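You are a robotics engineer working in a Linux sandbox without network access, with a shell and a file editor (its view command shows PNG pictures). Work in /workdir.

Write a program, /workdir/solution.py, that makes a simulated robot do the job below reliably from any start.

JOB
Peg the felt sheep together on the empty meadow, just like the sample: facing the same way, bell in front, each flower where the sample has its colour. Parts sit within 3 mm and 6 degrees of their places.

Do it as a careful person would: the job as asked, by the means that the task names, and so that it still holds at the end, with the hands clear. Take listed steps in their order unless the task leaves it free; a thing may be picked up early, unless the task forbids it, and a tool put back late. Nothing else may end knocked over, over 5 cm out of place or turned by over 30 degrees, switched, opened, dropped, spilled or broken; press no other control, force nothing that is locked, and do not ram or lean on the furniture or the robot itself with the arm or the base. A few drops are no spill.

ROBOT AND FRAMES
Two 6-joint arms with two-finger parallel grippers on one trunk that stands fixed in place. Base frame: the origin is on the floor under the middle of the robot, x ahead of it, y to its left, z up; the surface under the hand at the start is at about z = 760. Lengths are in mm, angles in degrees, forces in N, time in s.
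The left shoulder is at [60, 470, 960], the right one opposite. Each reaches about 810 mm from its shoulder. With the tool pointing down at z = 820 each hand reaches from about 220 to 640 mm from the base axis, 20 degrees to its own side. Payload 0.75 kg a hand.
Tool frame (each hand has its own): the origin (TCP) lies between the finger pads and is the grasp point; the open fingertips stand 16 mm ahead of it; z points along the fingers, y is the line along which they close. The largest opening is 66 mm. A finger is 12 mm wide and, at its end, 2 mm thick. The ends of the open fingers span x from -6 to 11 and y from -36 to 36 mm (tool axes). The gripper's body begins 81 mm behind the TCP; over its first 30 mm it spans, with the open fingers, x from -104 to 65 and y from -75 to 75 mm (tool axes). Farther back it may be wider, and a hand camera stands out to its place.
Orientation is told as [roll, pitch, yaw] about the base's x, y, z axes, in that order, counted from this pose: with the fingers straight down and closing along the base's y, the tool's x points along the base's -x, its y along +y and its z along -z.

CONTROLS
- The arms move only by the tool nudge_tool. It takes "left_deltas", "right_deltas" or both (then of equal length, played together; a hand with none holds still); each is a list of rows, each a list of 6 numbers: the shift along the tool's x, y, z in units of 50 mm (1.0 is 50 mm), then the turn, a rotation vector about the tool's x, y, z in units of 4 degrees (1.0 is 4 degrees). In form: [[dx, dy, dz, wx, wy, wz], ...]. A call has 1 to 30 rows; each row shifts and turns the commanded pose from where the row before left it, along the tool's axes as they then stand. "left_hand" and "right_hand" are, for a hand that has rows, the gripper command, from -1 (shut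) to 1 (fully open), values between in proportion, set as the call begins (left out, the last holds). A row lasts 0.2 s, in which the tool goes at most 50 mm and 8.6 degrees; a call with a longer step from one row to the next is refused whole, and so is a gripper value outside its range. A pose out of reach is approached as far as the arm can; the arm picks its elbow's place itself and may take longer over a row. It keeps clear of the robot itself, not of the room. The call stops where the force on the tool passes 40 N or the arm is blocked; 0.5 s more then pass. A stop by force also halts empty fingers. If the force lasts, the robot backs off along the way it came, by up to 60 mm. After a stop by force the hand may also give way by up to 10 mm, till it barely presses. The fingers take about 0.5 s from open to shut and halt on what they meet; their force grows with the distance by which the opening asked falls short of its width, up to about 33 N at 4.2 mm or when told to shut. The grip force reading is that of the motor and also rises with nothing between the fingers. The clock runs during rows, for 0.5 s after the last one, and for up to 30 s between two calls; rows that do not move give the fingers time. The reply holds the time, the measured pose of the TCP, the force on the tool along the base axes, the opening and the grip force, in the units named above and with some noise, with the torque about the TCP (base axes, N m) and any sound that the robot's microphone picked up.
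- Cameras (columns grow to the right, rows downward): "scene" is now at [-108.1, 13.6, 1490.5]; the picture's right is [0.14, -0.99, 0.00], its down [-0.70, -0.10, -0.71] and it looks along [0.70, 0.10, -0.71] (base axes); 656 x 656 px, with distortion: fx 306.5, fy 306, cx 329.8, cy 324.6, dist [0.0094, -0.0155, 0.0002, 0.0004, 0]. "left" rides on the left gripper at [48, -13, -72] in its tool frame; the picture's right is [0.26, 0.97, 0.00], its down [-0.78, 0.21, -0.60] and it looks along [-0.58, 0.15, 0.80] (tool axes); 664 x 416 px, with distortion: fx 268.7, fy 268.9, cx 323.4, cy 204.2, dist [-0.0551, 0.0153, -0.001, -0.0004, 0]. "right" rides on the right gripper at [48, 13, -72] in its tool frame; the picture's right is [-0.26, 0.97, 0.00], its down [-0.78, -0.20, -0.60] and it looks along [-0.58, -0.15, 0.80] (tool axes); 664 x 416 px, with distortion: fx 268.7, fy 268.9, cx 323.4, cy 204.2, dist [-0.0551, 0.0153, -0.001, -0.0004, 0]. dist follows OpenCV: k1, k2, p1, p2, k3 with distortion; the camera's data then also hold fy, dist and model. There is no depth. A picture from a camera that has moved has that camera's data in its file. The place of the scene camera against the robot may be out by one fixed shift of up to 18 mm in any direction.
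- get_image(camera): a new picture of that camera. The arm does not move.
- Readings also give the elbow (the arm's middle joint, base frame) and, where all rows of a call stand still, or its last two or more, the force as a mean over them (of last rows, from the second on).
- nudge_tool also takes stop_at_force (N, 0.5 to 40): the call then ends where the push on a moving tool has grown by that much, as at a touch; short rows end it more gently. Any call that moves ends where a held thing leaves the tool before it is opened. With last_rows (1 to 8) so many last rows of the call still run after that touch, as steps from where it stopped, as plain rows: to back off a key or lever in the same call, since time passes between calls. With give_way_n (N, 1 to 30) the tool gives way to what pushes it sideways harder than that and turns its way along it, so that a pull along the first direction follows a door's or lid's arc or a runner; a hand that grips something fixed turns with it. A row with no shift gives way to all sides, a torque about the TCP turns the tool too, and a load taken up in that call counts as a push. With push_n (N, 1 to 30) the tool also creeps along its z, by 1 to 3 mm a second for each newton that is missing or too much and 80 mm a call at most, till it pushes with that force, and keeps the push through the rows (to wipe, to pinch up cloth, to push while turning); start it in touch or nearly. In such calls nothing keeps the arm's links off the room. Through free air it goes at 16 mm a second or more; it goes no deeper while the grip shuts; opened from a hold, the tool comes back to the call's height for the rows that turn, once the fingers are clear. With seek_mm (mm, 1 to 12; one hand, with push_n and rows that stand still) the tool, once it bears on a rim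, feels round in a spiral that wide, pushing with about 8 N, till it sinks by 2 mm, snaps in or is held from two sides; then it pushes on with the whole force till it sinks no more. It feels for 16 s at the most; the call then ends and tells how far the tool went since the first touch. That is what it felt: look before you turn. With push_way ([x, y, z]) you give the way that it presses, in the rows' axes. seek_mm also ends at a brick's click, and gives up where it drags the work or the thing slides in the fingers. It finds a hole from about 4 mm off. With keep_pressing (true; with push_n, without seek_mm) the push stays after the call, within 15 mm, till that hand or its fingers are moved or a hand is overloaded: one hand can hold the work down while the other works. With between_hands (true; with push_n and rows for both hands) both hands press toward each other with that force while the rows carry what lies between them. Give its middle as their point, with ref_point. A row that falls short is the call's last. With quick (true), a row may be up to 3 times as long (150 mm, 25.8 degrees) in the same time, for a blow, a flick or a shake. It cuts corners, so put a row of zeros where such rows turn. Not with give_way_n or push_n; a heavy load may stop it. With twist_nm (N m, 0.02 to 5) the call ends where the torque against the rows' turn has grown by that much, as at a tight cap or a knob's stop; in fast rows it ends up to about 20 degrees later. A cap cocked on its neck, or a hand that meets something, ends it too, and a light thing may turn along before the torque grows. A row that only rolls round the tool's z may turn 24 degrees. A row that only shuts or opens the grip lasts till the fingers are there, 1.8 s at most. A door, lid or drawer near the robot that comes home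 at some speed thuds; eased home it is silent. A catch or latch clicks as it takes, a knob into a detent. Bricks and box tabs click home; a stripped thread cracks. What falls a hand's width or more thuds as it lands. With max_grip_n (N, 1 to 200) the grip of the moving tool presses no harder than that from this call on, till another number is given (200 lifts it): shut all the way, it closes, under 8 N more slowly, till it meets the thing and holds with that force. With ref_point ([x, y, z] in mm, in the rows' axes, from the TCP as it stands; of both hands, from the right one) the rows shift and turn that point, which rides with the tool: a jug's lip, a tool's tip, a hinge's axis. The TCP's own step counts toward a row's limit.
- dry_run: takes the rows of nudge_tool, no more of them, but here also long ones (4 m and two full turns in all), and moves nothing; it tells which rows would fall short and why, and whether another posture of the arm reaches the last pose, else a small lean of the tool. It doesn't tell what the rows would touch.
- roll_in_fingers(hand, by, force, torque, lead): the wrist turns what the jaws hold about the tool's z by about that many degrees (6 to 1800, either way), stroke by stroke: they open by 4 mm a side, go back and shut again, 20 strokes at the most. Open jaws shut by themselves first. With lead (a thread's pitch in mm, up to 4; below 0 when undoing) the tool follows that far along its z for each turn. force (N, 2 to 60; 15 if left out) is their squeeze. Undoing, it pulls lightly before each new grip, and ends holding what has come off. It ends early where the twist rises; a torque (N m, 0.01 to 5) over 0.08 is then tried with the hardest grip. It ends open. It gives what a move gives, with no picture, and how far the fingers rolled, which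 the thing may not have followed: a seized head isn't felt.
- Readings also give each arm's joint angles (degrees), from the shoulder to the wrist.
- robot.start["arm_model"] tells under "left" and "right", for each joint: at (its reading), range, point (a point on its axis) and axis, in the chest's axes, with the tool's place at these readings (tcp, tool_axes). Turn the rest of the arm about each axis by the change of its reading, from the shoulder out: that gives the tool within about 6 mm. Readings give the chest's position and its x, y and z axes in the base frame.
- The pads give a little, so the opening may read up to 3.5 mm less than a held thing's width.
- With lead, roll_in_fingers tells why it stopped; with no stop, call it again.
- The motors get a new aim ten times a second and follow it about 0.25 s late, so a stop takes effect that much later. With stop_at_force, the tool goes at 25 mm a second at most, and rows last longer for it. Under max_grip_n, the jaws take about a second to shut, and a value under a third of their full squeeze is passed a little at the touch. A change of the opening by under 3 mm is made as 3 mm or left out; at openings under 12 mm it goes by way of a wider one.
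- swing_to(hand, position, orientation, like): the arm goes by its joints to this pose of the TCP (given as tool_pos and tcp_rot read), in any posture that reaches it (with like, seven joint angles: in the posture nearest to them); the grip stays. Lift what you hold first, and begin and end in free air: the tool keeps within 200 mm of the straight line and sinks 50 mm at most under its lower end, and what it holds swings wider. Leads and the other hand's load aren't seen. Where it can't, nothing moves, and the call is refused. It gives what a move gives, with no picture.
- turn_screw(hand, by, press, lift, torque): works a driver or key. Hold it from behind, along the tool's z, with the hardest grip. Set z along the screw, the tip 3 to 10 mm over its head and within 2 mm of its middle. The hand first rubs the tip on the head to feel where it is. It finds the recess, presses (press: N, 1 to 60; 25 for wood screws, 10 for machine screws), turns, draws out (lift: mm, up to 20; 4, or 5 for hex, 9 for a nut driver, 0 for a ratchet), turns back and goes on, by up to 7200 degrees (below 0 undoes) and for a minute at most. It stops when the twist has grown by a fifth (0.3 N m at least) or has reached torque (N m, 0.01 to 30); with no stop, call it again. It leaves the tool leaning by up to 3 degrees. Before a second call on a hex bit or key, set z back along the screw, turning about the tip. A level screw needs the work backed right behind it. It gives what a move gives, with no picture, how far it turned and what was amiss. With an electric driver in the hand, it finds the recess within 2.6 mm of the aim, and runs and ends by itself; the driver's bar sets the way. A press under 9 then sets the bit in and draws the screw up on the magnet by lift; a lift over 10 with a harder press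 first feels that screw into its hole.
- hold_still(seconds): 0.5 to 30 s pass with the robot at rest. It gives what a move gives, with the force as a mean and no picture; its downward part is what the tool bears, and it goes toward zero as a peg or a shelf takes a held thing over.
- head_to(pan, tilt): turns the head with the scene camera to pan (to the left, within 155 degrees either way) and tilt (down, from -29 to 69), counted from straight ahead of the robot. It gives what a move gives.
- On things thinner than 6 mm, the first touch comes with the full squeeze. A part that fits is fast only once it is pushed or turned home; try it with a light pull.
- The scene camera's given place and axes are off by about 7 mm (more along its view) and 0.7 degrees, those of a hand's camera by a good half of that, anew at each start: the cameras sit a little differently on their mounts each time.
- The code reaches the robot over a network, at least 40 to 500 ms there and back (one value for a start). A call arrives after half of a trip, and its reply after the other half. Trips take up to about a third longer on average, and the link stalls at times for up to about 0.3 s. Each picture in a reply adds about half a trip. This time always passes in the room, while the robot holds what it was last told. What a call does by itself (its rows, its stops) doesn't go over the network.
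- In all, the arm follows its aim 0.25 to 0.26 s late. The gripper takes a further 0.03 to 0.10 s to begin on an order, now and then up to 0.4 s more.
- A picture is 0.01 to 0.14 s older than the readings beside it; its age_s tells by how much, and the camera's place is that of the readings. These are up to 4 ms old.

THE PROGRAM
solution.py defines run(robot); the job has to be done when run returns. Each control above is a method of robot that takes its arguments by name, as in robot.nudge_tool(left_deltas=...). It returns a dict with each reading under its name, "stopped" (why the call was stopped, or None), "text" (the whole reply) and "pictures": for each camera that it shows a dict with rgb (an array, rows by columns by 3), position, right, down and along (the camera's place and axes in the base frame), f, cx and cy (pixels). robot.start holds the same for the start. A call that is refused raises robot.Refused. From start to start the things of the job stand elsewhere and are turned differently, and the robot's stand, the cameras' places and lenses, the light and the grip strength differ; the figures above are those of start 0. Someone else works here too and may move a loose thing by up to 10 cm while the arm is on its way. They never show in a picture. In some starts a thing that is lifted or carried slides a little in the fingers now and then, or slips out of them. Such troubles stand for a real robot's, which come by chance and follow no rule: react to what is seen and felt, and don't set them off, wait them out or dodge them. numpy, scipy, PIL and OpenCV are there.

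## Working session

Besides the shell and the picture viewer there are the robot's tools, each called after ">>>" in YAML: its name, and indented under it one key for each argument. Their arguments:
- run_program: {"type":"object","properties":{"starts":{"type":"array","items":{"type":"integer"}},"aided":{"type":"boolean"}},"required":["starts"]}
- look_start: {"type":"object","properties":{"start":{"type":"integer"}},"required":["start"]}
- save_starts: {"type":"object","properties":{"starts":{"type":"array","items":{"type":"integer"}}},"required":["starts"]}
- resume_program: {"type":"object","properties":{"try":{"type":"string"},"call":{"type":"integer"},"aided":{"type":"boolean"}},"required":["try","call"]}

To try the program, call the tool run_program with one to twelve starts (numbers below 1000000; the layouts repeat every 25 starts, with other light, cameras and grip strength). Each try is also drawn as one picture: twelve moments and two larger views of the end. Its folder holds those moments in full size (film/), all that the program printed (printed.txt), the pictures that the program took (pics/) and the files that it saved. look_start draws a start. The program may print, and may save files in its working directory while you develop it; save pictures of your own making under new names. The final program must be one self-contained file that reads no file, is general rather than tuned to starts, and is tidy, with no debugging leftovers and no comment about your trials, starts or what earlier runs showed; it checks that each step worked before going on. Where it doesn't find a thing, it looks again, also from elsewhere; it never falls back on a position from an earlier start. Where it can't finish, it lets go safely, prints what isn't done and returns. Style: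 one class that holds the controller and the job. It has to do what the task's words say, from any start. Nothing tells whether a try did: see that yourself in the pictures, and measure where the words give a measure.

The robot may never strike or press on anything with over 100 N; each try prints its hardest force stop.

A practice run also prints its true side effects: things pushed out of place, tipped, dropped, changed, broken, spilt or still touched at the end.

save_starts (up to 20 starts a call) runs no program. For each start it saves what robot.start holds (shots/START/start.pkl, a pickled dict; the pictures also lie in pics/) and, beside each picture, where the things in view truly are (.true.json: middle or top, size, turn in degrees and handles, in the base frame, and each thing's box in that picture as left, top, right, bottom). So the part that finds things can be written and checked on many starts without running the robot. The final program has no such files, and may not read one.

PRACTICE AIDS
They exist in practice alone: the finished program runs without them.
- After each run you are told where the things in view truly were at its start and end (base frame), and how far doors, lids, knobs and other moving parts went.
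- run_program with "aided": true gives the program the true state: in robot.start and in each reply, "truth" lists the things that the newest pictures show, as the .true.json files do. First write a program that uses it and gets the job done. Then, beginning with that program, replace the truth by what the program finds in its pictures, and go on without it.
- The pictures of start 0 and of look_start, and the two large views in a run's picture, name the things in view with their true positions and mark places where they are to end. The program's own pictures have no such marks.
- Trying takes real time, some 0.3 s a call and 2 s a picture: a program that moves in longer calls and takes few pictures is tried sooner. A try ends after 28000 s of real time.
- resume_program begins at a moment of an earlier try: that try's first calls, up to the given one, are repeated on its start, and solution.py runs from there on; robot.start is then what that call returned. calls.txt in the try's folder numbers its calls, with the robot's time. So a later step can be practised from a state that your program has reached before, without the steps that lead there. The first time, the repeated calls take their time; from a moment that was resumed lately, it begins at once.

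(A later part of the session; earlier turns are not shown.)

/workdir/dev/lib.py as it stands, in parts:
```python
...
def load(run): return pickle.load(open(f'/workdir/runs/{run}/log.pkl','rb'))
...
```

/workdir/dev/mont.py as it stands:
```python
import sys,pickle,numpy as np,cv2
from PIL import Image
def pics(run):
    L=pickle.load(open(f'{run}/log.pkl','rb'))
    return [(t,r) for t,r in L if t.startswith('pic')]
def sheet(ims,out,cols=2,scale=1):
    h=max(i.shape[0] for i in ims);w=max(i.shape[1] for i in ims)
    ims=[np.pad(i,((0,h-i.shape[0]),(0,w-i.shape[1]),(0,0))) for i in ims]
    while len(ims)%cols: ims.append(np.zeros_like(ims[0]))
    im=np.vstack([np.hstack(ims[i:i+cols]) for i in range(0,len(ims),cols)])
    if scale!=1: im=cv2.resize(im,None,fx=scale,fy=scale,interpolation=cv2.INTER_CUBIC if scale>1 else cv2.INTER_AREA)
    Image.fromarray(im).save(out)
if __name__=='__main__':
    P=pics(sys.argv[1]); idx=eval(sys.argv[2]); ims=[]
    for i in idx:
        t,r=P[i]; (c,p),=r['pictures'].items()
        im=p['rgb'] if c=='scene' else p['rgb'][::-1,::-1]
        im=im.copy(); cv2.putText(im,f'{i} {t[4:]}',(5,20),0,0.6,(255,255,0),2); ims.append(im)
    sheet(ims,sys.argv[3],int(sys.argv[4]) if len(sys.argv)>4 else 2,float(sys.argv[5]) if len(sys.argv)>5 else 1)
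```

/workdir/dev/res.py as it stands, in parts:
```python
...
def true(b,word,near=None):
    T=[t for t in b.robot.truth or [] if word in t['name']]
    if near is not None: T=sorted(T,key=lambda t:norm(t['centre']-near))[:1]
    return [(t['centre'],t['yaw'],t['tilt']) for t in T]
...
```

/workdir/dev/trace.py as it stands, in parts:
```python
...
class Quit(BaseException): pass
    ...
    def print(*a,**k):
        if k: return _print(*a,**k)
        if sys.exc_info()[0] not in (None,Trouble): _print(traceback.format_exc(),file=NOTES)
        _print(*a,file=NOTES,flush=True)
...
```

```bash
cd /workdir; cat dev/fin.py; ls runs/033_start110 | head -20; cat dev/logger.py; ls shots | head -5; python3 - <<'E'
import json,glob
f=sorted(glob.glob('shots/*/pics/*scene*.true.json'))[0]
d=json.load(open(f))
print(f); 
for t in (d if isinstance(d,list) else d.get('things',d)): print(t)
E
```

```text
import sys,glob,pickle,numpy as np
NOM=dict(body=(8,14,846),collar=(-21.4,14,861),head=(-29,14,883))
for f in sorted(sum((glob.glob(f'/workdir/runs/{p}*/log.pkl') for p in sys.argv[1:]),[])):
    L=pickle.load(open(f,'rb'))
    T=[r['truth'] for t,r in L if r.get('truth')]
    last={}
    for tr in T[-40:]:
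        for n in set(t['name'] for t in tr):
            g=[t for t in tr if t['name']==n]
            if len(g)>=len(last.get(n,[])): last[n]=g
    m=last['green meadow base'][0];c=np.array(m['centre']);a=np.radians(m['yaw']);R=np.array([[np.cos(a),np.sin(a),0],[-np.sin(a),np.cos(a),0],[0,0,1]])
    out=[]
    for n,g in sorted(last.items()):
        for w in ('body','collar','head','ear','tuft'):
            if w in n and 'sample' not in n:
                for t in g:
                    p=R@(np.array(t['centre'])-c*[1,1,0])
                    if np.hypot(*p[:2])<60 and p[2]>830: out.append(f"{w[0]}({p[0]:.0f},{p[1]:.0f},{p[2]%100:.0f}|"+(f"{(t['yaw']-m['yaw']+90)%180-90:.0f}," if w!='tuft' else '')+f"{t['tilt']})")
    out.append('legs '+''.join(str(t['tilt']) for n,g in last.items() if 'leg' in n for t in g))
    out.append('fl '+''.join(str(t['tilt']) for n,g in last.items() if 'flower' in n for t in g))
    print(f.split('/')[-2][:3],f.split('start')[1].split('/')[0],' '.join(out))
calls.txt
extra.pkl
film
film.png
log.pkl
notes.txt
pics
printed.txt
solution.py
states.pkl


import pickle
np.set_printoptions(precision=2,suppress=True,linewidth=180)
def plain(t): return dict(pose=t.pose.copy(),floor=t.floor,shape=t.shape,kind=getattr(t,'kind',''))
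def snap(R,tag,views,things,others,point): R.extra.append((tag,[dict(pose=v.pose.copy(),fingers=[plain(f) for f in v.fingers],index=v.index) for v in views],[plain(t) for t in things],[plain(t) for t in others],np.array(point)))
class Logged:
    def __init__(s,robot): s.r=robot; s.start=robot.start; s.Refused=robot.Refused; s.log=[]; s.tag=''; s.last=robot.start; s.extra=[]; s.states=[]; s.truth=robot.start.get('truth')
    def __getattr__(s,name):
        def call(**kw):
            r=getattr(s.r,name)(**kw)
            if r.get('truth'): s.truth=r['truth']
            if name=='get_image': s.log.append(('pic '+s.tag,dict(r,pictures={h:{k:v for k,v in p.items() if k!='rgb'} for h,p in r['pictures'].items()})))
            else:
                s.last=r; s.log.append((name,dict(r,args=kw)))
                if r.get('stopped'): print('   STOPPED',len(s.log),r['stopped'])
            return r
        return call
    def save(s): pickle.dump(s.log,open('log.pkl','wb')); pickle.dump(s.extra,open('extra.pkl','wb')); pickle.dump(s.states,open('states.pkl','wb'))
CAL5={'left':([-0.52,0,0.31,2.16,0.58,0.39],[-10.99,0.04,4.29,0.34,0.32,-0.08],[48.5,-13,-72.2,-31.2,-24,72.4]),
      'right':([-1.81,-0.08,0.4,3.2,2.85,0.94],[-3.38,5.59,-8.75,-0.09,-0.24,0.1],[48.5,12.8,-72.8,-25.7,-33.4,100.8])}
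def cal5(b):
    for h,(q,m,n) in CAL5.items(): b.arms[h].offsets=np.array(q); b.arms[h].mount=shift(*m[:3])@twist(n)@twist([0,0,0]+m[3:])
import io
class Pick(pickle.Pickler):
    def persistent_id(s,o): return o.__name__ if o is Thing or o is SheepBuilder else None
class Unpick(pickle.Unpickler):
    def persistent_load(s,name): return globals()[name]
def dumps(o): f=io.BytesIO();Pick(f).dump(o);return f.getvalue()
def loads(s): return Unpick(io.BytesIO(s)).load()
0
1
10
11
12
shots/0/pics/000_scene.true.json
{'name': 'green meadow base', 'centre': [534.0, -56.0, 770.0], 'size': [150.0, 114.0, 20.0], 'yaw': 136.0, 'tilt': 0, 'foot_top_z': [760.0, 780.0], 'box': [358, 329, 403, 365]}
{'name': 'black sheep leg', 'centre': [460.0, 104.0, 792.0], 'size': [11.0, 11.0, 56.0], 'yaw': -135.0, 'tilt': 0, 'foot_top_z': [764.0, 820.0], 'box': [324, 348, 329, 361]}
{'name': 'black sheep leg', 'centre': [489.0, 76.0, 792.0], 'size': [11.0, 11.0, 56.0], 'yaw': -135.0, 'tilt': 0, 'foot_top_z': [764.0, 820.0]}
{'name': 'black sheep leg', 'centre': [433.0, 77.0, 792.0], 'size': [11.0, 11.0, 56.0], 'yaw': -135.0, 'tilt': 0, 'foot_top_z': [764.0, 820.0], 'box': [333, 356, 337, 368]}
{'name': 'black sheep leg', 'centre': [462.0, 49.0, 792.0], 'size': [11.0, 11.0, 56.0], 'yaw': -135.0, 'tilt': 0, 'foot_top_z': [764.0, 820.0], 'box': [344, 349, 348, 362]}
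{'name': 'yellow felt flower', 'centre': [347.0, -9.0, 785.0], 'size': [23.0, 23.0, 43.0], 'yaw': -135.0, 'tilt': 0, 'foot_top_z': [764.0, 807.0], 'box': [359, 386, 368, 397]}
{'name': 'pink felt flower', 'centre': [377.0, 21.0, 785.0], 'size': [23.0, 23.0, 43.0], 'yaw': -135.0, 'tilt': 0, 'foot_top_z': [764.0, 807.0], 'box': [348, 376, 358, 387]}
{'name': 'blue felt flower', 'centre': [375.0, -37.0, 785.0], 'size': [23.0, 23.0, 43.0], 'yaw': -135.0, 'tilt': 0, 'foot_top_z': [764.0, 807.0], 'box': [370, 378, 380, 389]}
{'name': 'orange felt flower', 'centre': [405.0, -8.0, 785.0], 'size': [23.0, 23.0, 43.0], 'yaw': -135.0, 'tilt': 0, 'foot_top_z': [764.0, 807.0], 'box': [359, 369, 369, 379]}
{'name': 'woolly sheep body', 'centre': [606.0, 47.0, 796.0], 'size': [90.0, 56.0, 72.0], 'yaw': 158.0, 'tilt': 0, 'foot_top_z': [760.0, 832.0], 'box': [338, 323, 359, 337]}
{'name': 'red bell collar', 'centre': [313.0, -58.0, 764.0], 'size': [38.0, 30.0, 9.0], 'yaw': 144.0, 'tilt': 0, 'foot_top_z': [760.0, 769.0], 'box': [373, 406, 385, 418]}
{'name': 'black sheep head', 'centre': [416.0, -115.0, 777.0], 'size': [57.0, 36.0, 34.0], 'yaw': 145.0, 'tilt': 0, 'foot_top_z': [760.0, 794.0], 'box': [394, 372, 409, 388]}
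{'name': 'black sheep ear', 'centre': [525.0, 167.0, 764.0], 'size': [16.0, 30.0, 20.0], 'yaw': -151.0, 'tilt': 31, 'foot_top_z': [746.0, 781.0], 'box': [305, 339, 315, 345]}
{'name': 'black sheep ear', 'centre': [590.0, 193.0, 764.0], 'size': [16.0, 30.0, 20.0], 'yaw': -115.0, 'tilt': 31, 'foot_top_z': [746.0, 781.0], 'box': [302, 324, 309, 331]}
{'name': 'cream wool tuft', 'centre': [563.0, 128.0, 774.0], 'size': [20.0, 20.0, 29.0], 'yaw': 61.0, 'tilt': 0, 'foot_top_z': [760.0, 789.0]}
{'name': 'cream wool tuft', 'centre': [498.0, -168.0, 774.0], 'size': [20.0, 20.0, 29.0], 'yaw': -28.0, 'tilt': 0, 'foot_top_z': [760.0, 789.0], 'box': [415, 353, 422, 362]}
```

```bash
cd /workdir; cat src/b_shapes.py
```

```text
# ---------------------------------------------------------------- shapes
# A shape is a list of convex pieces. A piece with a facing is a mark or a hole's mouth on another.

class Thing(Record):
    """A record that is equal to itself alone."""
    __eq__, __ne__, __hash__ = object.__eq__, object.__ne__, object.__hash__


def piece(points, stuff, facing=None, on=0, trust=1.0, like=None):
    points = np.array(points, float)
    centre = (points.min(0) + points.max(0)) / 2
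    solid = facing is None
    return Record(points=points, stuff=stuff, like=like or stuff, on=on, trust=trust, solid=solid, cloud=None,
                  facing=None if solid else np.array(facing, float), centre=centre,
                  radius=norm(points - centre).max(),
                  planes=np.unique(ConvexHull(points).equations.round(4), axis=0) if solid else None)


def ring(a, b=None, z=0.0, x=0.0, y=0.0, count=20):
    angle = np.linspace(0, 2 * np.pi, count, endpoint=False)
    grow = 2 / (1 + np.cos(np.pi / count))
    return np.c_[x + grow * a * np.cos(angle), y + grow * (b or a) * np.sin(angle), np.full(count, z)]


def turned(*profile, x=0.0, y=0.0):
    """Points of a round body from (height, radius) pairs."""
    return np.concatenate([ring(radius, z=z, x=x, y=y) for z, radius in profile])


def squared(*profile, x=0.0, y=0.0):
    """Points of a four-sided body from (height, half length, half width) triples."""
    return np.array([(x + i * a, y + j * b, z) for z, a, b in profile for i in (-1, 1) for j in (-1, 1)])


def ovoid(radii, centre=(0, 0, 0), power=2.0, count=140):
    k = np.arange(count) + 0.5
    z = 1 - 2 * k / count
    ways = np.c_[np.sqrt(1 - z * z) * np.cos(2.39996 * k), np.sqrt(1 - z * z) * np.sin(2.39996 * k), z]
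    ways /= np.sum(np.abs(ways) ** power, 1)[:, None] ** (1 / power)
    return ways * (1 + 1.7 / count) * radii + centre


def place(shape, pose, doubt=(3, 3, 3, 3, 3, 3), floor=-np.inf):
    """A shape at a pose that may be out by the doubt, in the axes of its pivot; what lies below the floor is hidden."""
    return Thing(shape=shape, pose=pose, doubt=np.array(doubt, float), pivot=shift(*shape[0].centre), floor=floor)


def squashed(shape, middle, axis, factor):
    """A shape pressed flatter along an axis."""
    return [piece(old.points + np.outer((old.points - middle) @ axis, axis) * (factor - 1),
                  old.stuff, old.facing, old.on, old.trust, old.like) for old in shape]


def cloud(thing):
    """Points spread over a thing's surface, in the base frame."""
    solids = [piece for piece in thing.shape if piece.solid]
    for piece in solids:
        if piece.cloud is None:
            gap = np.clip(piece.radius / 12, 3, 9)
            patches = []
            for corners in piece.points[ConvexHull(piece.points).simplices]:
                steps = int(norm(corners - np.roll(corners, 1, 0)).max() / gap * 1.5) + 1
                i, j = np.triu_indices(steps + 1)
                patches.append(np.c_[i, j - i, steps - j] @ corners / steps)
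            points = np.concatenate(patches)
            piece.cloud = points[np.unique(np.round(points / gap), axis=0, return_index=True)[1]]
    return carry(thing.pose, np.concatenate([piece.cloud for piece in solids]))


def clearance(shape, pose, points, enough=40.0):
    """Least distance between a shape at this pose and the points; below zero where they overlap."""
    local = carry(inv(pose), points)
    least = enough
    for piece in shape:
        if piece.solid:
            near = local[np.sum((local - piece.centre) ** 2, 1) < (piece.radius + max(least, 0)) ** 2]
            if len(near):
                beyond = (near @ piece.planes[:, :3].T + piece.planes[:, 3]).max(1)
                least = min(least, np.maximum(beyond, norm(near - piece.centre) - piece.radius).min())
    return least


def lowest(shape, poses):
    return (poses[..., 2, :3] @ np.concatenate([piece.points for piece in shape]).T).min(-1) + poses[..., 2, 3]


@functools.lru_cache(None)
def gripper(opening):
    """The gripper about the point between its fingers; the first four pieces are the fingers."""
    tip = [(x, y, FINGERTIP) for x in (-5, 5) for y in (0, 1.7)]
    middle = [(-16.3, 3, -16), (13.8, 3, -16), (-14, 15.5, -16), (11.4, 15.3, -16)]
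    root = [(x, y, z) for x, z in ((-33, -52), (-27, -82), (25, -50), (27, -82)) for y in (9, 31)]
    fingers = [piece((np.array(points) + [0, opening / 2, 0]) * [1, side, 1], stuff, like="finger")
               for side in (1, -1) for points, stuff in ((tip + middle, "finger"), (middle + root, None))]
    return fingers + GRIPPER_BODY


FINGERTIP = 16.0
GRIPPER_BODY = [piece(points, None, like="finger") for points in (
    squared((-81, 33, 76), (-112, 40, 76), x=-3),
    squared((-112, 30, 28), (-220, 34, 34), x=-3),
    squared((-62, 14, 24), (-98, 20, 24), x=48),
    squared((-106, 12, 24), (-125, 38, 24), (-162, 38, 24), x=-70) + np.repeat([[-25, 0, 0], [0, 0, 0]], [4, 8], 0))]
FOREARM = [piece(turned((-330, 42), (30, 42)), None, like="finger")]
UP, DOWN = (0, 0, 1), (0, 0, -1)
LEG_HOLES = [(8 + i * 19, 14 + j * 11) for i in (-1, 1) for j in (-1, 1)]
FLOWER_HOLES = [(-54, -12), (-24, -35), (14, -38), (48, -25)]
MEADOW_TOP = 20.0
MEADOW = [
    piece(np.r_[ring(68.6, 51, z=MEADOW_TOP, count=40), ring(70.1, 52.5, z=17.9, count=40)], "grass", trust=0.2),
    piece(np.r_[ring(75, 57, count=30), ring(75, 57, z=16, count=30)], None, like="bark")
] + [piece(ring(radius, z=MEADOW_TOP, x=x, y=y), "not grass", UP)
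     for holes, radius in ((LEG_HOLES, 6.0), (FLOWER_HOLES, 3.45)) for x, y in holes]


def mark(stuff, centre, azimuth, rise, points, on=0, trust=1.0):
    """A flat mark on a piece, looking toward this azimuth and this high above the level."""
    frame = shift(*centre) @ turn("z", azimuth) @ turn("y", 90 - rise)
    return piece(carry(frame, points), stuff, frame[:3, 2], on, trust)


def on_skull(points):
    """These points, lifted or lowered onto the top of the head."""
    inside = 1 - np.sum(((points[:, :2] - SKULL_CENTRE[:2]) / SKULL_RADII[:2]) ** 2, 1)
    return np.c_[points[:, :2], SKULL_CENTRE[2] + SKULL_RADII[2] * np.sqrt(inside)]


def flower(colour):
    petal = ovoid((4.2, 4.7, 4.2), (7.5, 0, 37.4), count=50)
    return [piece(turned((0, 2.4), (0.8, 2.9), (36, 2.9)), "stem")] + [
        piece(carry(turn("z", angle), petal), colour, trust=0.4) for angle in range(0, 360, 60)
    ] + [piece(ovoid((5, 5, 4.5), (0, 0, 38.5), count=50), None, like=colour)]


NECK, TAIL = -27.6, 32.5
SKULL_CENTRE, SKULL_RADII = np.array([3.9, 0, 15.9]), np.array([24.3, 18.2, 19.1])
CROWN, EAR_SLOT = -2.0, (12.9, 9.6)
LEG = [piece(turned((0, 3.8), (2.6, 5.5), (53.4, 5.5), (56, 3.8)), "black")]
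END_FOR_END = shift(z=56) @ turn("x", 180)
BODY, STANDING_BODY = ([
    piece(ovoid((44.1, 27.6, 22.2), (0, 0, 21.2), 3.9, 200), "wool", trust=0.15),
    piece(squared((46, 4.4, 4.4), (69.6, 4.4, 4.4), (70.5, 3.8, 3.8), x=NECK), "peg", trust=peg_trust),
    piece(turned((40, 14), (46, 14), x=NECK), None, like="wool"),
    mark("pit", (TAIL, 0, 42.5), 0, 78, ring(3.3, count=12))] for peg_trust in (0.25, 1.0))
COLLAR = [
    piece(turned((0, 14), (1, 15), (7.7, 15), (8.7, 14)), "red", trust=0.5),
    piece(ovoid((4, 4, 4), (-18.6, 0, 4.5), count=80), "gold"),
    piece(squared((8.7, 4.7, 4.7)), "pit", UP)]
HEAD = [
    piece(np.maximum(ovoid(SKULL_RADII, SKULL_CENTRE), [-99, -99, 0]), "black", trust=0.4),
    piece(np.r_[ovoid((5.5, 9.8, 10.3), (-21.7, 0, 10.2)), ovoid((12.4, 14.4, 12.9), (-8.7, 0, 13.9))],
          "black", trust=0.4),
    piece(on_skull(ring(3.3, x=CROWN, count=12)), "pit", (-0.2, 0, 1)),
    mark("skin", (-26.9, 0, 13.8), 180, 20, ring(4.4, count=12), on=1)
] + [piece(on_skull(squared((0, 4.2, 2.5), x=EAR_SLOT[0], y=side * EAR_SLOT[1])), "pit", (0.1, 0.6 * side, 0.8))
     for side in (1, -1)
     ] + [mark("white", (-10.4, 12.1 * side, 23.2), 123 * side, 24, ring(4.6, count=12)) for side in (1, -1)]
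EAR = [
    piece(carry(shift(0, 11.8, 14.3) @ turn("x", -3.3), ovoid((7.8, 14.6, 5.0), power=2.2)), "black", trust=0.6),
    piece(squared((0, 3.3, 1.4), (1.3, 3.9, 2.0), (14, 3.9, 2.0)), "black"),
    mark("skin", (0, 14.7, 18.3), 90, 86.7, ring(9.4, 4.1, count=16))]
TUFT = [
    piece(ovoid((9.7, 9.7, 9.2), (0, 0, 19.7)), "wool", trust=0.2),
    piece(turned((0, 2.4), (0.8, 2.9), (14, 2.9)), "peg")]
BALL_TURNS = np.array([shift(z=19.7) @ turn("z", yaw) @ turn("y", tilt) @ turn("z", -yaw) @ shift(z=-19.7)
                       for tilt in range(8, 180, 8) for yaw in np.arange(0, 360, 8 / np.sin(np.radians(tilt)))])
COLOURS = ("yellow", "pink", "blue", "orange")
SHAPES = dict(leg=LEG, body=BODY, collar=COLLAR, head=HEAD, ear=EAR, tuft=TUFT,
              **{colour: flower(colour) for colour in COLOURS})
SIGN = [piece(squared((0, 45, 18.3), (36, 45, 0.5)), "wool", trust=0.5)]
RACK_TOP, RACK_FLOOR = 14.0, 4.0
RACK_WIDE_HOLES = [(x, y) for x in (0, 38) for y in (-20, 20)]
RACK_FLOWER_HOLES = [(x, y) for x in (117, 159) for y in (-20, 20)]
RACK_NARROW_HOLES = [(75, -20), (75, 20)] + RACK_FLOWER_HOLES
RACK = [piece(squared((0, 114, 40), (RACK_TOP, 114, 40), x=60), None, like="rack")] + [
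    piece(ring(radius, z=RACK_TOP, x=x, y=y), "pit", UP)
    for holes, radius in ((RACK_WIDE_HOLES, 6.0), (RACK_NARROW_HOLES, 3.45)) for x, y in holes]
RACKED = ("leg",) + COLOURS
PEGGED = RACKED + ("tuft",)
FLAT = ("ear", "collar")


def new_kind(stuffs, middle, radius, period, squeeze, fallen, usual=((0, 0),), tipping=()):
    """A kind of part.

    It shows as a blob of one of the stuffs, looks the same after a turn by the period about its axis (0: any turn) and is
    gripped with a force. The tilts are pairs of pitch and roll: in which it may lie after a fall, in which it usually
    rests, and from which it tips over when it is let go."""
    return Record(stuffs=stuffs.split(), middle=middle, radius=radius, period=period, squeeze=squeeze,
                  fallen=list(fallen), usual=list(usual), tipping=list(tipping))


KINDS = dict(
    body=new_kind("wool", (0, 0, 21), 28, 360, 20, [(0, 90), (0, -90), (90, 0), (-90, 0), (-155, 0)]),
    **{colour: new_kind(colour, (0, 0, 37), 10, 60, 11, [(0, 78), (180, 0)]) for colour in COLOURS},
    collar=new_kind("red", (0, 0, 5), 14, 360, 8, [(0, 90)]),
    head=new_kind("black", (0, 0, 15), 18, 360, 15,
                  [(0, 90), (0, -90), (0, 180), (-20, 0), (0, 45), (0, -45), (0, 135), (0, -135)]),
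    leg=new_kind("black", (0, 0, 32), 6, 0, 20, [(90, 0)]),
    ear=new_kind("skin black", (0, 10, 13), 9, 360, 9, [(73, 0), (-73, 0), (180, 0)],
                 usual=[(12.6, -28.4), (-12.6, -28.4)], tipping=[(0, -65), (0, -80), (0, 20)]),
    tuft=new_kind("wool", (0, 0, 19.7), 9, 0, 6, [(70, 0)], tipping=[(90, 0), (115, 0), (140, 0), (165, 0)]))


def resting(kind, tilts, spot, level, step=20):
    """Poses in which a part of this kind may rest on a level with its main blob over a spot."""
    info, poses = KINDS[kind], []
    for pitch, roll in tilts:
        period = info.period if (pitch, roll) in ((0, 0), (180, 0)) else 360
        for yaw in np.arange(0, max(period, 1), step):
            pose = turn("z", yaw) @ turn("x", roll) @ turn("y", pitch)
            poses.append(shift(*(spot[:2] - carry(pose, info.middle)[:2]), level - lowest(SHAPES[kind], pose)) @ pose)
    return poses


def merged(things, frame):
    """One shape, in this frame, made of several things; what lies below their floors is cut off."""
    shape = []
    for thing in things:
        first = len(shape)
        for old in thing.shape:
            points = carry(thing.pose, old.points)
            if old.solid and points[:, 2].max() > thing.floor + 1:
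                points[:, 2] = np.maximum(points[:, 2], thing.floor - 2)
            facing = None if old.solid else frame[:3, :3].T @ thing.pose[:3, :3] @ old.facing
            shape.append(piece(carry(inv(frame), points), old.stuff, facing, old.on + first, old.trust, old.like))
    return shape


def move_with(things, pose):
    """Let the first of these things go to this pose, and the others with it."""
    motion = pose @ inv(things[0].pose)
    for thing in things:
        thing.pose = motion @ thing.pose


def new_seat(kind, base, offset, depth, peck=3.5, tip=(0, 0, 0)):
    """A place for a part: its pose on a base, how deep it goes, how deep it is tried, and where its peg or hole is."""
    return Thing(kind=kind, base=base, offset=offset, depth=depth, peck=peck, tip=np.array(tip, float), part=None, tries=0)


def sheep_seats(ground, colours, facing):
    """The seats of all parts on the seat that holds the meadow, in stages; within a stage the order is free."""
    body = new_seat("body", ground, shift(*np.mean(LEG_HOLES, 0), 50.7) @ turn("z", facing), 12, 5)
    head = new_seat("head", body, shift(NECK - 10, 0, 54.5), 16, 4, (10, 0, 0))
    return [[*(new_seat("leg", ground, shift(*hole, 6), 14) for hole in LEG_HOLES),
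             *(new_seat(colour, ground, shift(*hole, 6), 14) for colour, hole in zip(colours, FLOWER_HOLES))],
            [body], [new_seat("tuft", body, shift(TAIL, 0, 32), 10.5)],
            [new_seat("collar", body, shift(NECK, 0, 45.5), 25, 5)], [head],
            [new_seat("ear", head, shift(EAR_SLOT[0], side * EAR_SLOT[1], 22.7) @ turn("z", 90 - 90 * side), 8)
             for side in (1, -1)],
            [new_seat("tuft", head, shift(CROWN, 0, 22), 12)]]


def seat_pose(seat):
    """Where a seat's part belongs, going by the nearest part below it that is there."""
    return (seat.base.part.pose if seat.base.part else seat_pose(seat.base)) @ seat.offset


def stand_in(seat):
    return place(SHAPES[seat.kind], seat_pose(seat))


def symmetries(kind):
    """The turns about its axis after which a part looks the same."""
    return turn("z", np.arange(0, 360, KINDS[kind].period or 15))


def settled(seat, pose):
    """The pose right in a seat that is nearest to this one."""
    poses = seat_pose(seat) @ symmetries(seat.kind)
    return poses[np.argmax(np.sum(poses[:, :3, :3] * pose[:3, :3], (1, 2)))]


def mouth(seat, height=0.0):
    """The place where a part's peg or hole first meets its seat, or this high above it."""
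    return carry(seat_pose(seat), seat.tip + [0, 0, seat.depth + height])


def seat_floor(seat):
    """The height below which a seated part is hidden."""
    return seat_pose(seat)[2, 3] + seat.depth + 2 if seat.kind in PEGGED + ("ear",) else -np.inf


def seat_error(seat, pose):
    """How far, in mm and in degrees, a part at this pose is from its seat; its height tells most."""
    error = inv(seat_pose(seat)) @ pose
    keyed = KINDS[seat.kind].period == 360
    middle = np.array(KINDS[seat.kind].middle) * (0.5 if seat.kind in COLOURS else 1)
    return (norm((carry(error, middle) - middle) * [0.55, 0.55, 1]),
            norm(untwist(error)[3:]) if keyed else angle_between(error[:3, 2], UP))


def sits_well(seat, pose, leeway=1.0):
    """Whether a part at this pose is in its seat, as far as pictures tell; an ear has play in its slot."""
    distance, angle = seat_error(seat, pose)
    most_distance, most_angle = (4.5, 13) if seat.kind == "ear" else (3.5, 9)
    return distance < most_distance * leeway and angle < most_angle * leeway


def grasps_at(point, azimuths, width, cost, pads, leans=range(0, 180, 5), frame=np.eye(4)):
    """Grasps with a point between the pads, for a tool that leans toward these azimuths of a frame.

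    The pads give places of the point on them, the best first: how far from their tips and how far below their middle."""
    return [(shift(*point) @ frame @ pointing(azimuth, lean) @ shift(-rise, 0, bite - FINGERTIP) @ turn("z", spin),
             point, width, cost + 0.3 * rank)
            for azimuth, lean, (rank, (bite, rise)), spin in itertools.product(azimuths, leans, enumerate(pads), (0, 180))]


def ear_grasps():
    """An ear is taken by its width, length or thickness, in its own axes or in those of the table on which it lies.

    Fingers that do not close along one of its own axes may roll it over."""
    pads, leans = np.array([(6, 0), (4.5, 1), (3.5, 2.5), (3, 0)]), np.r_[0:40:5, 40:55:2.5, 55:70:5]
    rows = []
    for span, up in ((range(0, 115, 5), 1), (range(115, 180, 5), -1)):
        rows += (grasps_at((0, 11, 14.4), (90, 270), 15.6, 0, pads * [1, up], span)
                 + grasps_at((0, 11, 14.4), (77, 103, 257, 283), 16.3, 1.0, pads[:3] * [1, up], span)
                 + grasps_at((0, 11.8, 14.3), (0, 180), 29, 1.5, pads[1:] * [1, up], span))
    for side in (90, -90):
        rows += grasps_at((0, 15, 14.1), (270,), 9.9, 1.0, ((5, 0),), range(-20, 60, 5), turn("y", side))
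    for pitch, roll in KINDS["ear"].usual:
        level = turn("y", -pitch) @ turn("x", -roll)
        rows += grasps_at((0, 11, 14.4), (90, 270), 15.6, 5.0, pads[:2], leans, level)
        rows += grasps_at((0, 12, 7.8), np.add.outer([0, 180], np.sign(pitch) * np.array([-18, -10, -2, 6, 12])).ravel(),
                          31.3, 2.5, ((2.5, 3.5),), leans, level)
    return rows


def askew(point, width, bite, tilts, azimuths=(0,)):
    """Grasps from all round for a fallen part, whose line of closing is tilted out of the part's own level."""
    return sum((grasps_at(point, (0, 180), width, 2.5, ((bite, 0),), range(0, 180, 10), turn("z", azimuth) @ turn("x", tilt))
                for azimuth in azimuths for tilt in tilts), [])


def grasp_set(rows):
    """Poses of the tool on a part, with the points between the pads, the widths and the costs.

    A grasp costs more if it has the hand's camera right over the part, which then hides its seat."""
    pose, point, width, cost = map(np.array, zip(*rows))
    over = ramp(angle_between(carry(pose, [(45, 0, -72)])[:, 0], np.array(UP)), 28, 15)
    return Record(pose=pose, point=point, width=width, cost=cost + 0.6 * over)


ALL_ROUND, RIM_PADS = range(0, 360, 15), ((3, 0), (3, 3))
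GRASPS = dict.fromkeys(COLOURS, grasp_set(
    grasps_at((0, 0, 37.4), range(0, 360, 60), 22, 0, ((9, 0), (5, 0)))
    + grasps_at((0, 0, 37.4), range(30, 360, 60), 23.4, 0.5, ((9, 0), (5, 0)))
    + askew((0, 0, 37.4), 21.2, 6, (20, -20), (0, 60, 120))
    + [row for frame in turn("z", np.arange(0, 360, 60)) for row in grasps_at(
        carry(frame, (7.5, 0, 37.4)), (0,), 8.4, 4.0, ((2.5, 0),), range(-50, 60, 10), frame @ turn("y", 90) @ turn("z", 90))]))
GRASPS.update(
    leg=grasp_set(grasps_at((0, 0, 47), ALL_ROUND, 11, 0, ((11, 0), (6, 0), (3.5, 0)))
                  + grasps_at((0, 0, 30), ALL_ROUND, 11, 2.0, ((4, 0),), range(70, 120, 10))
                  + askew((0, 0, 28), 56, 3.5, (90,))),
    body=grasp_set(sum((grasps_at((x, 0, 24), (0, 180), 55, abs(x) / 30, ((14, 0),)) for x in (0, -10, 10)), [])
                   + askew((10, 0, 21), 44, 10, (90,))),
    collar=grasp_set(grasps_at((0, 0, 4.4), [a for a in ALL_ROUND if abs(a % 180 - 90) > 35], 30, 0, RIM_PADS)
                     + grasps_at((0, 0, 4.4), (60, 120, 240, 300), 30, 1.0, RIM_PADS)
                     + grasps_at((-3.8, 0, 4.4), (90, 270), 37.6, 1.5, RIM_PADS)),
    head=grasp_set(grasps_at((4, 0, 17), (0, 180), 36, 0, ((11, 0), (6, 0)))
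                   + grasps_at((4, 0, 17), (12, -12, 168, 192), 36.5, 0.6, ((11, 0), (6, 0)))
                   + grasps_at((0.5, 0, 13), (90, 270), 55, 1.0, ((8, 0),))
                   + askew((4, 0, 17), 36, 8, (30, 60, 90, 120, 150))),
    ear=grasp_set(ear_grasps()),
    tuft=grasp_set(grasps_at((0, 0, 19.7), ALL_ROUND, 19.4, 0, ((6.5, 0), (4, 0)))
                   + askew((0, 0, 19.7), 19.2, 4, (30, -30), range(0, 180, 30)) + askew((0, 0, 14.5), 29, 4, (90,))))


# ---------------------------------------------------------------- room for the gripper

CELL, MARGINS = 0.5, (0.5, 1.5, 3.0, 5.5, 10.0, 15.0)
HOP = 2.5


def relief(things):
    """Maps of how high these things stand, each grown by one of the margins."""
    solids = [(carry(thing.pose, piece.points)[:, :2], piece.planes @ inv(thing.pose))
              for thing in things for piece in thing.shape if piece.solid]
    corners = np.concatenate([points for points, _ in solids])
    origin = corners.min(0) - 20
    heights = np.zeros(((corners.max(0) + 20 - origin) / CELL).astype(int), np.float32)
    for points, planes in solids:
        window = tuple(slice(int(span.min()), int(span.max()) + 1) for span in (points - origin).T / CELL)
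        slope = np.where(np.abs(planes[:, 2]) < 1e-6, 1e-6, planes[:, 2])
        levels = -((origin + CELL * (np.stack(np.mgrid[window], -1) + 0.5)) @ planes[:, :2].T + planes[:, 3]) / slope
        top, bottom = levels[..., slope > 0].min(-1), levels[..., slope < 0].max(-1)
        heights[window] = np.maximum(heights[window], top * (top > bottom))
    maps = [heights]
    for step in np.diff(MARGINS, prepend=0):
        disc = cv2.getStructuringElement(cv2.MORPH_ELLIPSE, (round(2 * step / CELL) + 1,) * 2)
        maps.append(cv2.dilate(maps[-1], disc) + np.float32(step))
    return Record(origin=origin, maps=np.stack(maps[1:], -1))


def headroom(land, points):
    """For each margin, how far a set of points could sink before it comes that near to the things of a relief."""
    size, points = land.maps.shape, np.moveaxis(points, -2, 0).astype(np.float32)
    rows, columns = (np.clip(((points[..., k] - land.origin[k]) / CELL).astype(int), 0, size[k] - 1) for k in (0, 1))
    return (points[..., 2:] - land.maps.reshape(-1, size[2]).take(rows * size[1] + columns, 0)).min(0)


def thinned(shape, gap):
    points = cloud(place(shape, np.eye(4)))
    return points[np.unique(np.round(points / gap), axis=0, return_index=True)[1]]


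FINGER_POINTS = np.r_[np.linspace((-5, 0, FINGERTIP), (5, 0, FINGERTIP), 5),
                      np.linspace((-5, 1.7, FINGERTIP), (5, 1.7, FINGERTIP), 5),
                      [point for point in thinned(gripper(0)[:1], 3) if point[2] > 5],
                      [point for point in thinned(gripper(0)[:1], 6) if point[2] <= 5], thinned(gripper(0)[1:2], 14)]
BODY_POINTS = thinned(GRIPPER_BODY, 18)
OUTER_POINTS = np.concatenate([piece.points for piece in gripper(FULL_OPEN)])
BASE_EDGE, BASE_MARGIN = (150.0, 800.0), 42.0


def base_gap(poses):
    """How much farther the gripper is from the robot's base than the robot demands."""
    near = poses[..., 0, 3] < 380
    gap = np.full(near.shape, 99.0)
    gap[near] = norm(np.maximum(carry(poses[near], OUTER_POINTS)[..., ::2] - BASE_EDGE, 0)).min(-1) - BASE_MARGIN
    return gap


def finger_points(poses, openings):
    points = FINGER_POINTS + np.multiply.outer(openings, [[0, 0.5, 0]])
    return carry(poses, np.concatenate([points, points * [1, -1, 1]], -2))


def withdrawn(poses, distance):
    """The tool raised by a distance, in the plane of its pads."""
    up = np.array(UP) - poses[..., :3, 1] * poses[..., 2:3, 1]
    moved = poses.copy()
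    moved[..., :3, 3] += distance * up / norm(up)[..., None]
    return moved


def room_cost(land, poses, widths, play, spare=0.0):
    """What it costs that things are near the gripper as it holds these widths and opens by the play.

    It may stay higher by up to the spare; how much higher it has to stay is given too."""
    opened = np.minimum(widths + play, FULL_OPEN)
    points = np.concatenate([finger_points(poses, widths - 2), finger_points(poses, opened),
                             finger_points(withdrawn(poses, 14), opened)], -2)
    fingers, body = headroom(land, points)[..., :4], headroom(land, carry(poses, BODY_POINTS))[..., 3:]
    short = -np.minimum(np.minimum(fingers[..., 0], body[..., 0]), np.minimum(points[..., 2].min(-1) - TABLE - 0.4, 0))
    near = -np.concatenate([fingers[..., 1:], body[..., 1:]], -1) - short[..., None]
    cost = np.clip(near / np.diff(MARGINS), 0, 1) @ [0.8, 0.5, 0.2, 1.0, 0.4] + 2.5 * short / max(spare, 1)
    return np.where(short <= spare, cost, np.inf), short


def hop_cost(seat):
    """What it costs to put a part down on its way; the more, the more often that has been done for this seat."""
    return HOP + max(seat.tries - 2, 0)


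def best_way(part, costs, detours=None):
    """The hand and the grasp that cost least."""
    hand, k = np.unravel_index(np.argmin(costs), costs.shape)
    grasps = GRASPS[part.kind]
    return Record(part=part, hand=HANDS[hand], pose=grasps.pose[k], point=grasps.point[k], width=grasps.width[k],
                  cost=costs[hand, k], detours=detours)
```

View /workdir/runs/033_start110/film.png

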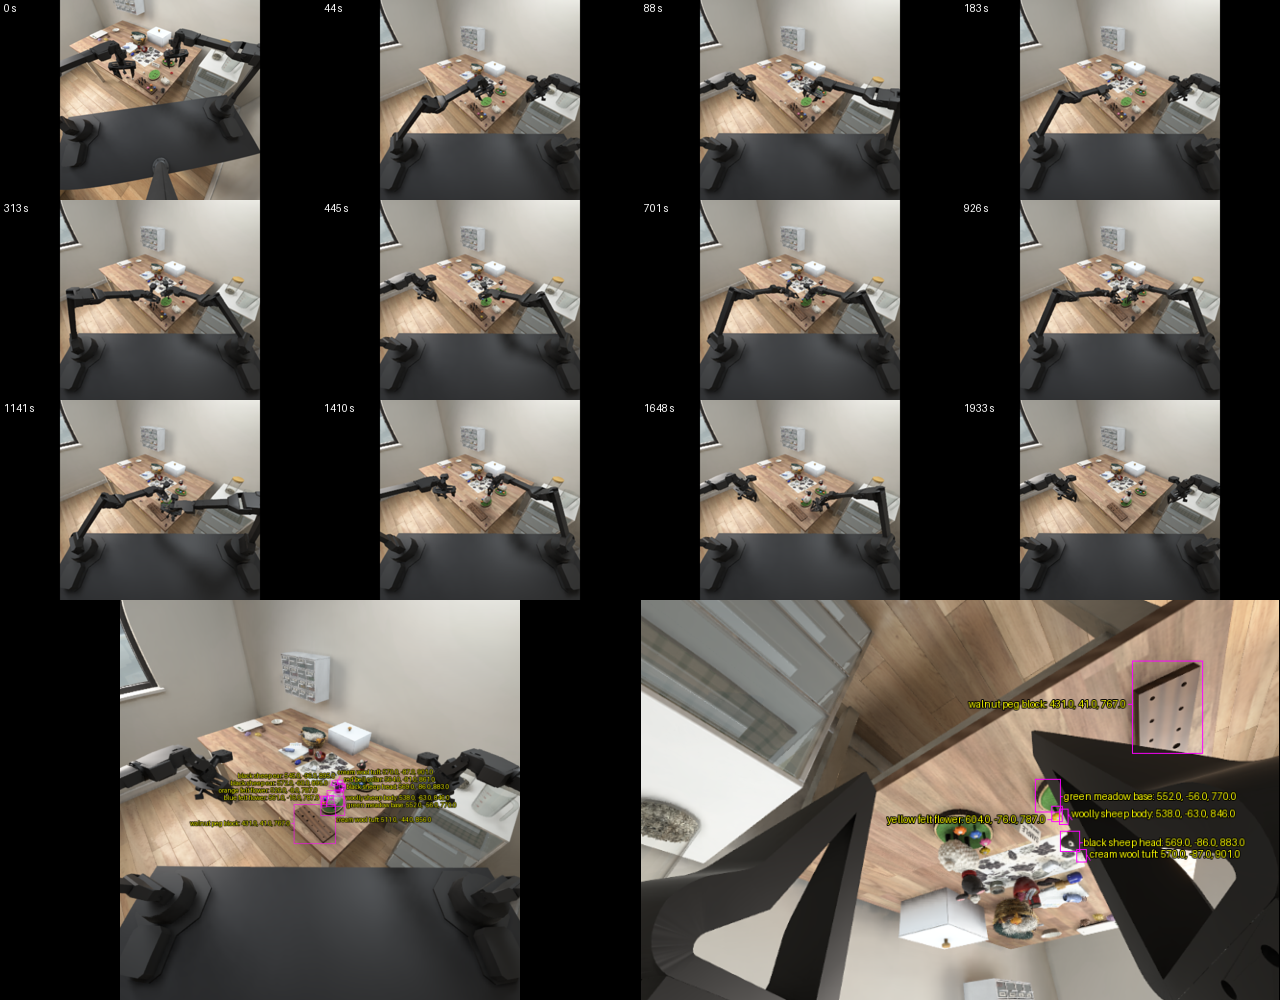

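```bash
cd /workdir; python3 - <<'E'
import pickle,glob,re,collections
c=collections.Counter();names=collections.Counter()
for f in sorted(glob.glob('runs/033_*/log.pkl')):
    L=pickle.load(open(f,'rb'))
    for t,r in L:
        tx=r.get('text','')
        for l in tx.split('\n'):
            k=l.split(':')[0]
            if not re.match(r'(left|right)_|t$|chest|head pan',k): c[re.sub(r'[\d.]+','#',l)[:100]]+=1
        for x in r.get('truth') or []: names[x['name']]+=1
for k,v in c.most_common(20): print(v,k)
print(names)
E
ls runs/033_start110/film
```

```text
3885 right joints allow a turn about the tool's z of: [#, -#]
3447 taken
2498 left joints allow a turn about the tool's z of: [#, -#]
2 stopped in row # (left hand): the held thing left the tool; the commanded pose is now the measured o
Counter({'black sheep leg': 39368, 'cream wool tuft': 19684, 'black sheep ear': 19494, 'green meadow base': 9842, 'yellow felt flower': 9842, 'pink felt flower': 9842, 'blue felt flower': 9842, 'orange felt flower': 9842, 'woolly sheep body': 9842, 'red bell collar': 9842, 'black sheep head': 9842, 'walnut peg block': 132, 'sample sign': 58})
00_0s.png
01_44s.png
02_88s.png
03_183s.png
04_313s.png
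05_445s.png
06_701s.png
07_926s.png
08_1141s.png
09_1410s.png
10_1648s.png
11_1933s.png
```

```bash
cd /workdir; python3 - <<'E'
import pickle,glob,re,collections,numpy as np
c=collections.Counter()
for f in sorted(glob.glob('runs/03[13]_*/log.pkl')):
    L=pickle.load(open(f,'rb'));prev=set()
    for t,r in L:
        if not t.startswith('pic'): continue
        tr=r.get('truth') or []
        hd=[x for x in tr if x['name']=='black sheep head']
        if not hd or hd[0]['centre'][2]<880: continue
        for x in tr:
            if x['name']=='black sheep ear' and np.hypot(*(np.array(x['centre'])-hd[0]['centre'])[:2])<32 and x['centre'][2]<899:
                k=(x['centre'][2],x['tilt'],tuple(x['foot_top_z']))
                if (k,f) not in prev: c[k[:2]]+=1; prev.add((k,f))
print(sorted(c.items()))
E
cat dev/x_go.py; cat dev/lib.py | head -60
```

```text
[((894.0, 10), 2), ((895.0, 6), 1), ((895.0, 7), 6), ((895.0, 8), 23), ((895.0, 9), 14), ((895.0, 10), 13), ((895.0, 11), 2), ((895.0, 13), 1), ((895.0, 14), 2), ((896.0, 1), 3), ((896.0, 2), 5), ((896.0, 3), 3), ((896.0, 4), 1), ((896.0, 5), 3), ((896.0, 6), 5), ((896.0, 7), 5), ((896.0, 9), 2), ((897.0, 0), 1), ((897.0, 1), 4), ((897.0, 2), 7), ((897.0, 4), 4), ((897.0, 5), 3), ((897.0, 6), 5), ((897.0, 19), 1), ((898.0, 1), 5), ((898.0, 2), 4), ((898.0, 3), 2), ((898.0, 4), 2), ((898.0, 13), 1), ((898.0, 20), 1)]
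def _run(R):
    b=loads(dict(pickle.load(open('/workdir/runs/027_start34/states.pkl','rb')))[676]);b.robot=R;R.last={'t':0};b.note(R.nudge_tool(left_deltas=[[0.]*6]))
    b.tints=dict(left=1.,right=1.,scene=1.);b.straightenings=0;b.seats[13].tries=0
    b.review()
    while seat := b.next_seat():
        seat.tries += 1
        b.attempt(b.advance, seat)
        if not b.next_seat():
            b.attempt(b.review)
    b.let_go()
import sys,pickle,glob,json,time
import numpy as np,cv2
from PIL import Image
np.set_printoptions(precision=2,suppress=True,linewidth=180)
_src=''.join(open(_f).read() for _f in sorted(glob.glob('/workdir/src/*.py')))
open('/tmp/all_src.py','w').write(_src); exec(compile(_src,'/tmp/all_src.py','exec'))
sys.path.insert(0,'/workdir/dev')
from mont import sheet
def load(run): return pickle.load(open(f'/workdir/runs/{run}/log.pkl','rb'))
class Lazy(dict):
    def __init__(s,p,f): super().__init__(p);s.f=f
    def __missing__(s,k): return np.array(Image.open(s.f))[...,:3]
def shots(run):
    """(tag, camera, picture, last reading)"""
    out=[];last=None;L=load(run)
    F=sorted(glob.glob(f'/workdir/runs/{run}/pics/*.png'),key=lambda f:int(f.split('/')[-1].split('_')[0]));F=F[3:] if F[2].split('/')[-1][:3]==F[0].split('/')[-1][:3] else F
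    for t,r in L:
        if t.startswith('pic'):
            (h,p),=r['pictures'].items(); out.append((t[4:],h,Lazy(p,F[len(out)]),last))
        elif 'left_tool_pos' in r: last=r
    return out
def draw(view,things,others=(),zoom=4,size=None,centre=None,label='',search=2.5,flip=True):
    lines=[outline(view,t,list(things)+list(others)+list(getattr(view,'fingers',()))) for t in things]
    allp=np.concatenate([l.pixels for l in lines]+[np.zeros((0,2))])
    if not len(allp): allp=np.array([view.size/2])
    c=(allp.min(0)+allp.max(0))/2 if centre is None else np.array(centre)
    if size is None: size=np.ptp(allp,axis=0)+30
    size=np.broadcast_to(size,2)
    o=c-size/2
    M=np.array([[zoom,0,-o[0]*zoom],[0,zoom,-o[1]*zoom]])
    im=cv2.warpAffine(np.clip(view.rgb,0,255),M,tuple(int(x) for x in size*zoom),flags=cv2.INTER_CUBIC)
    im=(255*(np.clip(im,0,255)/255)**0.75).astype(np.uint8)
    for l in lines:
        if not len(l.pixels): continue
        off,w=find_edges(view,l,search)
        for p,n,d,k in zip(l.pixels,l.normals,off,w):
            a=((p-o)*zoom*8).astype(int);b=((p+n*d-o)*zoom*8).astype(int)
            if k>0.2: cv2.line(im,tuple(a),tuple(b),(255,255,0),1,cv2.LINE_AA,3)
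            cv2.circle(im,tuple(a),8,(0,255,255) if k>0.2 else (255,0,0),-1,cv2.LINE_AA,3)
    if flip: im=im[::-1,::-1].copy()
    cv2.putText(im,label,(3,14),0,0.45,(255,255,255),3);cv2.putText(im,label,(3,14),0,0.45,(0,0,160),1)
    return im
def flat_pts(view,px):
    return cv2.undistortPointsIter(np.asarray(px,float).reshape(-1,1,2),view.lens,view.dist,None,None,(3,20,1e-6)).reshape(-1,2)
def hull_dist(local,pts):
    p=local[:,:2]/local[:,2:]
    r=p[cv2.convexHull((p*1000).astype(np.float32),returnPoints=False)[:,0]]
    s=np.roll(r,-1,0)-r; n=s[:,::-1]*[1,-1]/norm(s)[:,None]
    return (pts@n.T-np.sum(r*n,1)).max(1)
class Light:
    """stand-in for piece() that skips the hull planes"""
    def __enter__(s):
        g=globals(); s.old=g['piece']; g['piece']=lambda points,*a,**k:Record(points=np.array(points,float),centre=0)
    def __exit__(s,*a): globals()['piece']=s.old
def shape_fit(build,par,sig,views,searches=(6,3,2),verbose=True):
    """build(dict)->list over views of (camera pose,[things],[others]); par: dict name->value(s); sig: dict name->sigma"""
    names=list(sig); sizes=[np.size(par[k]) for k in names]
    x0=np.concatenate([np.ravel(par[k]) for k in names]).astype(float); s0=np.concatenate([np.broadcast_to(np.ravel(sig[k]),n) for k,n in zip(names,sizes)]).astype(float)
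    def unpack(x):
        d=dict(par);i=0
```

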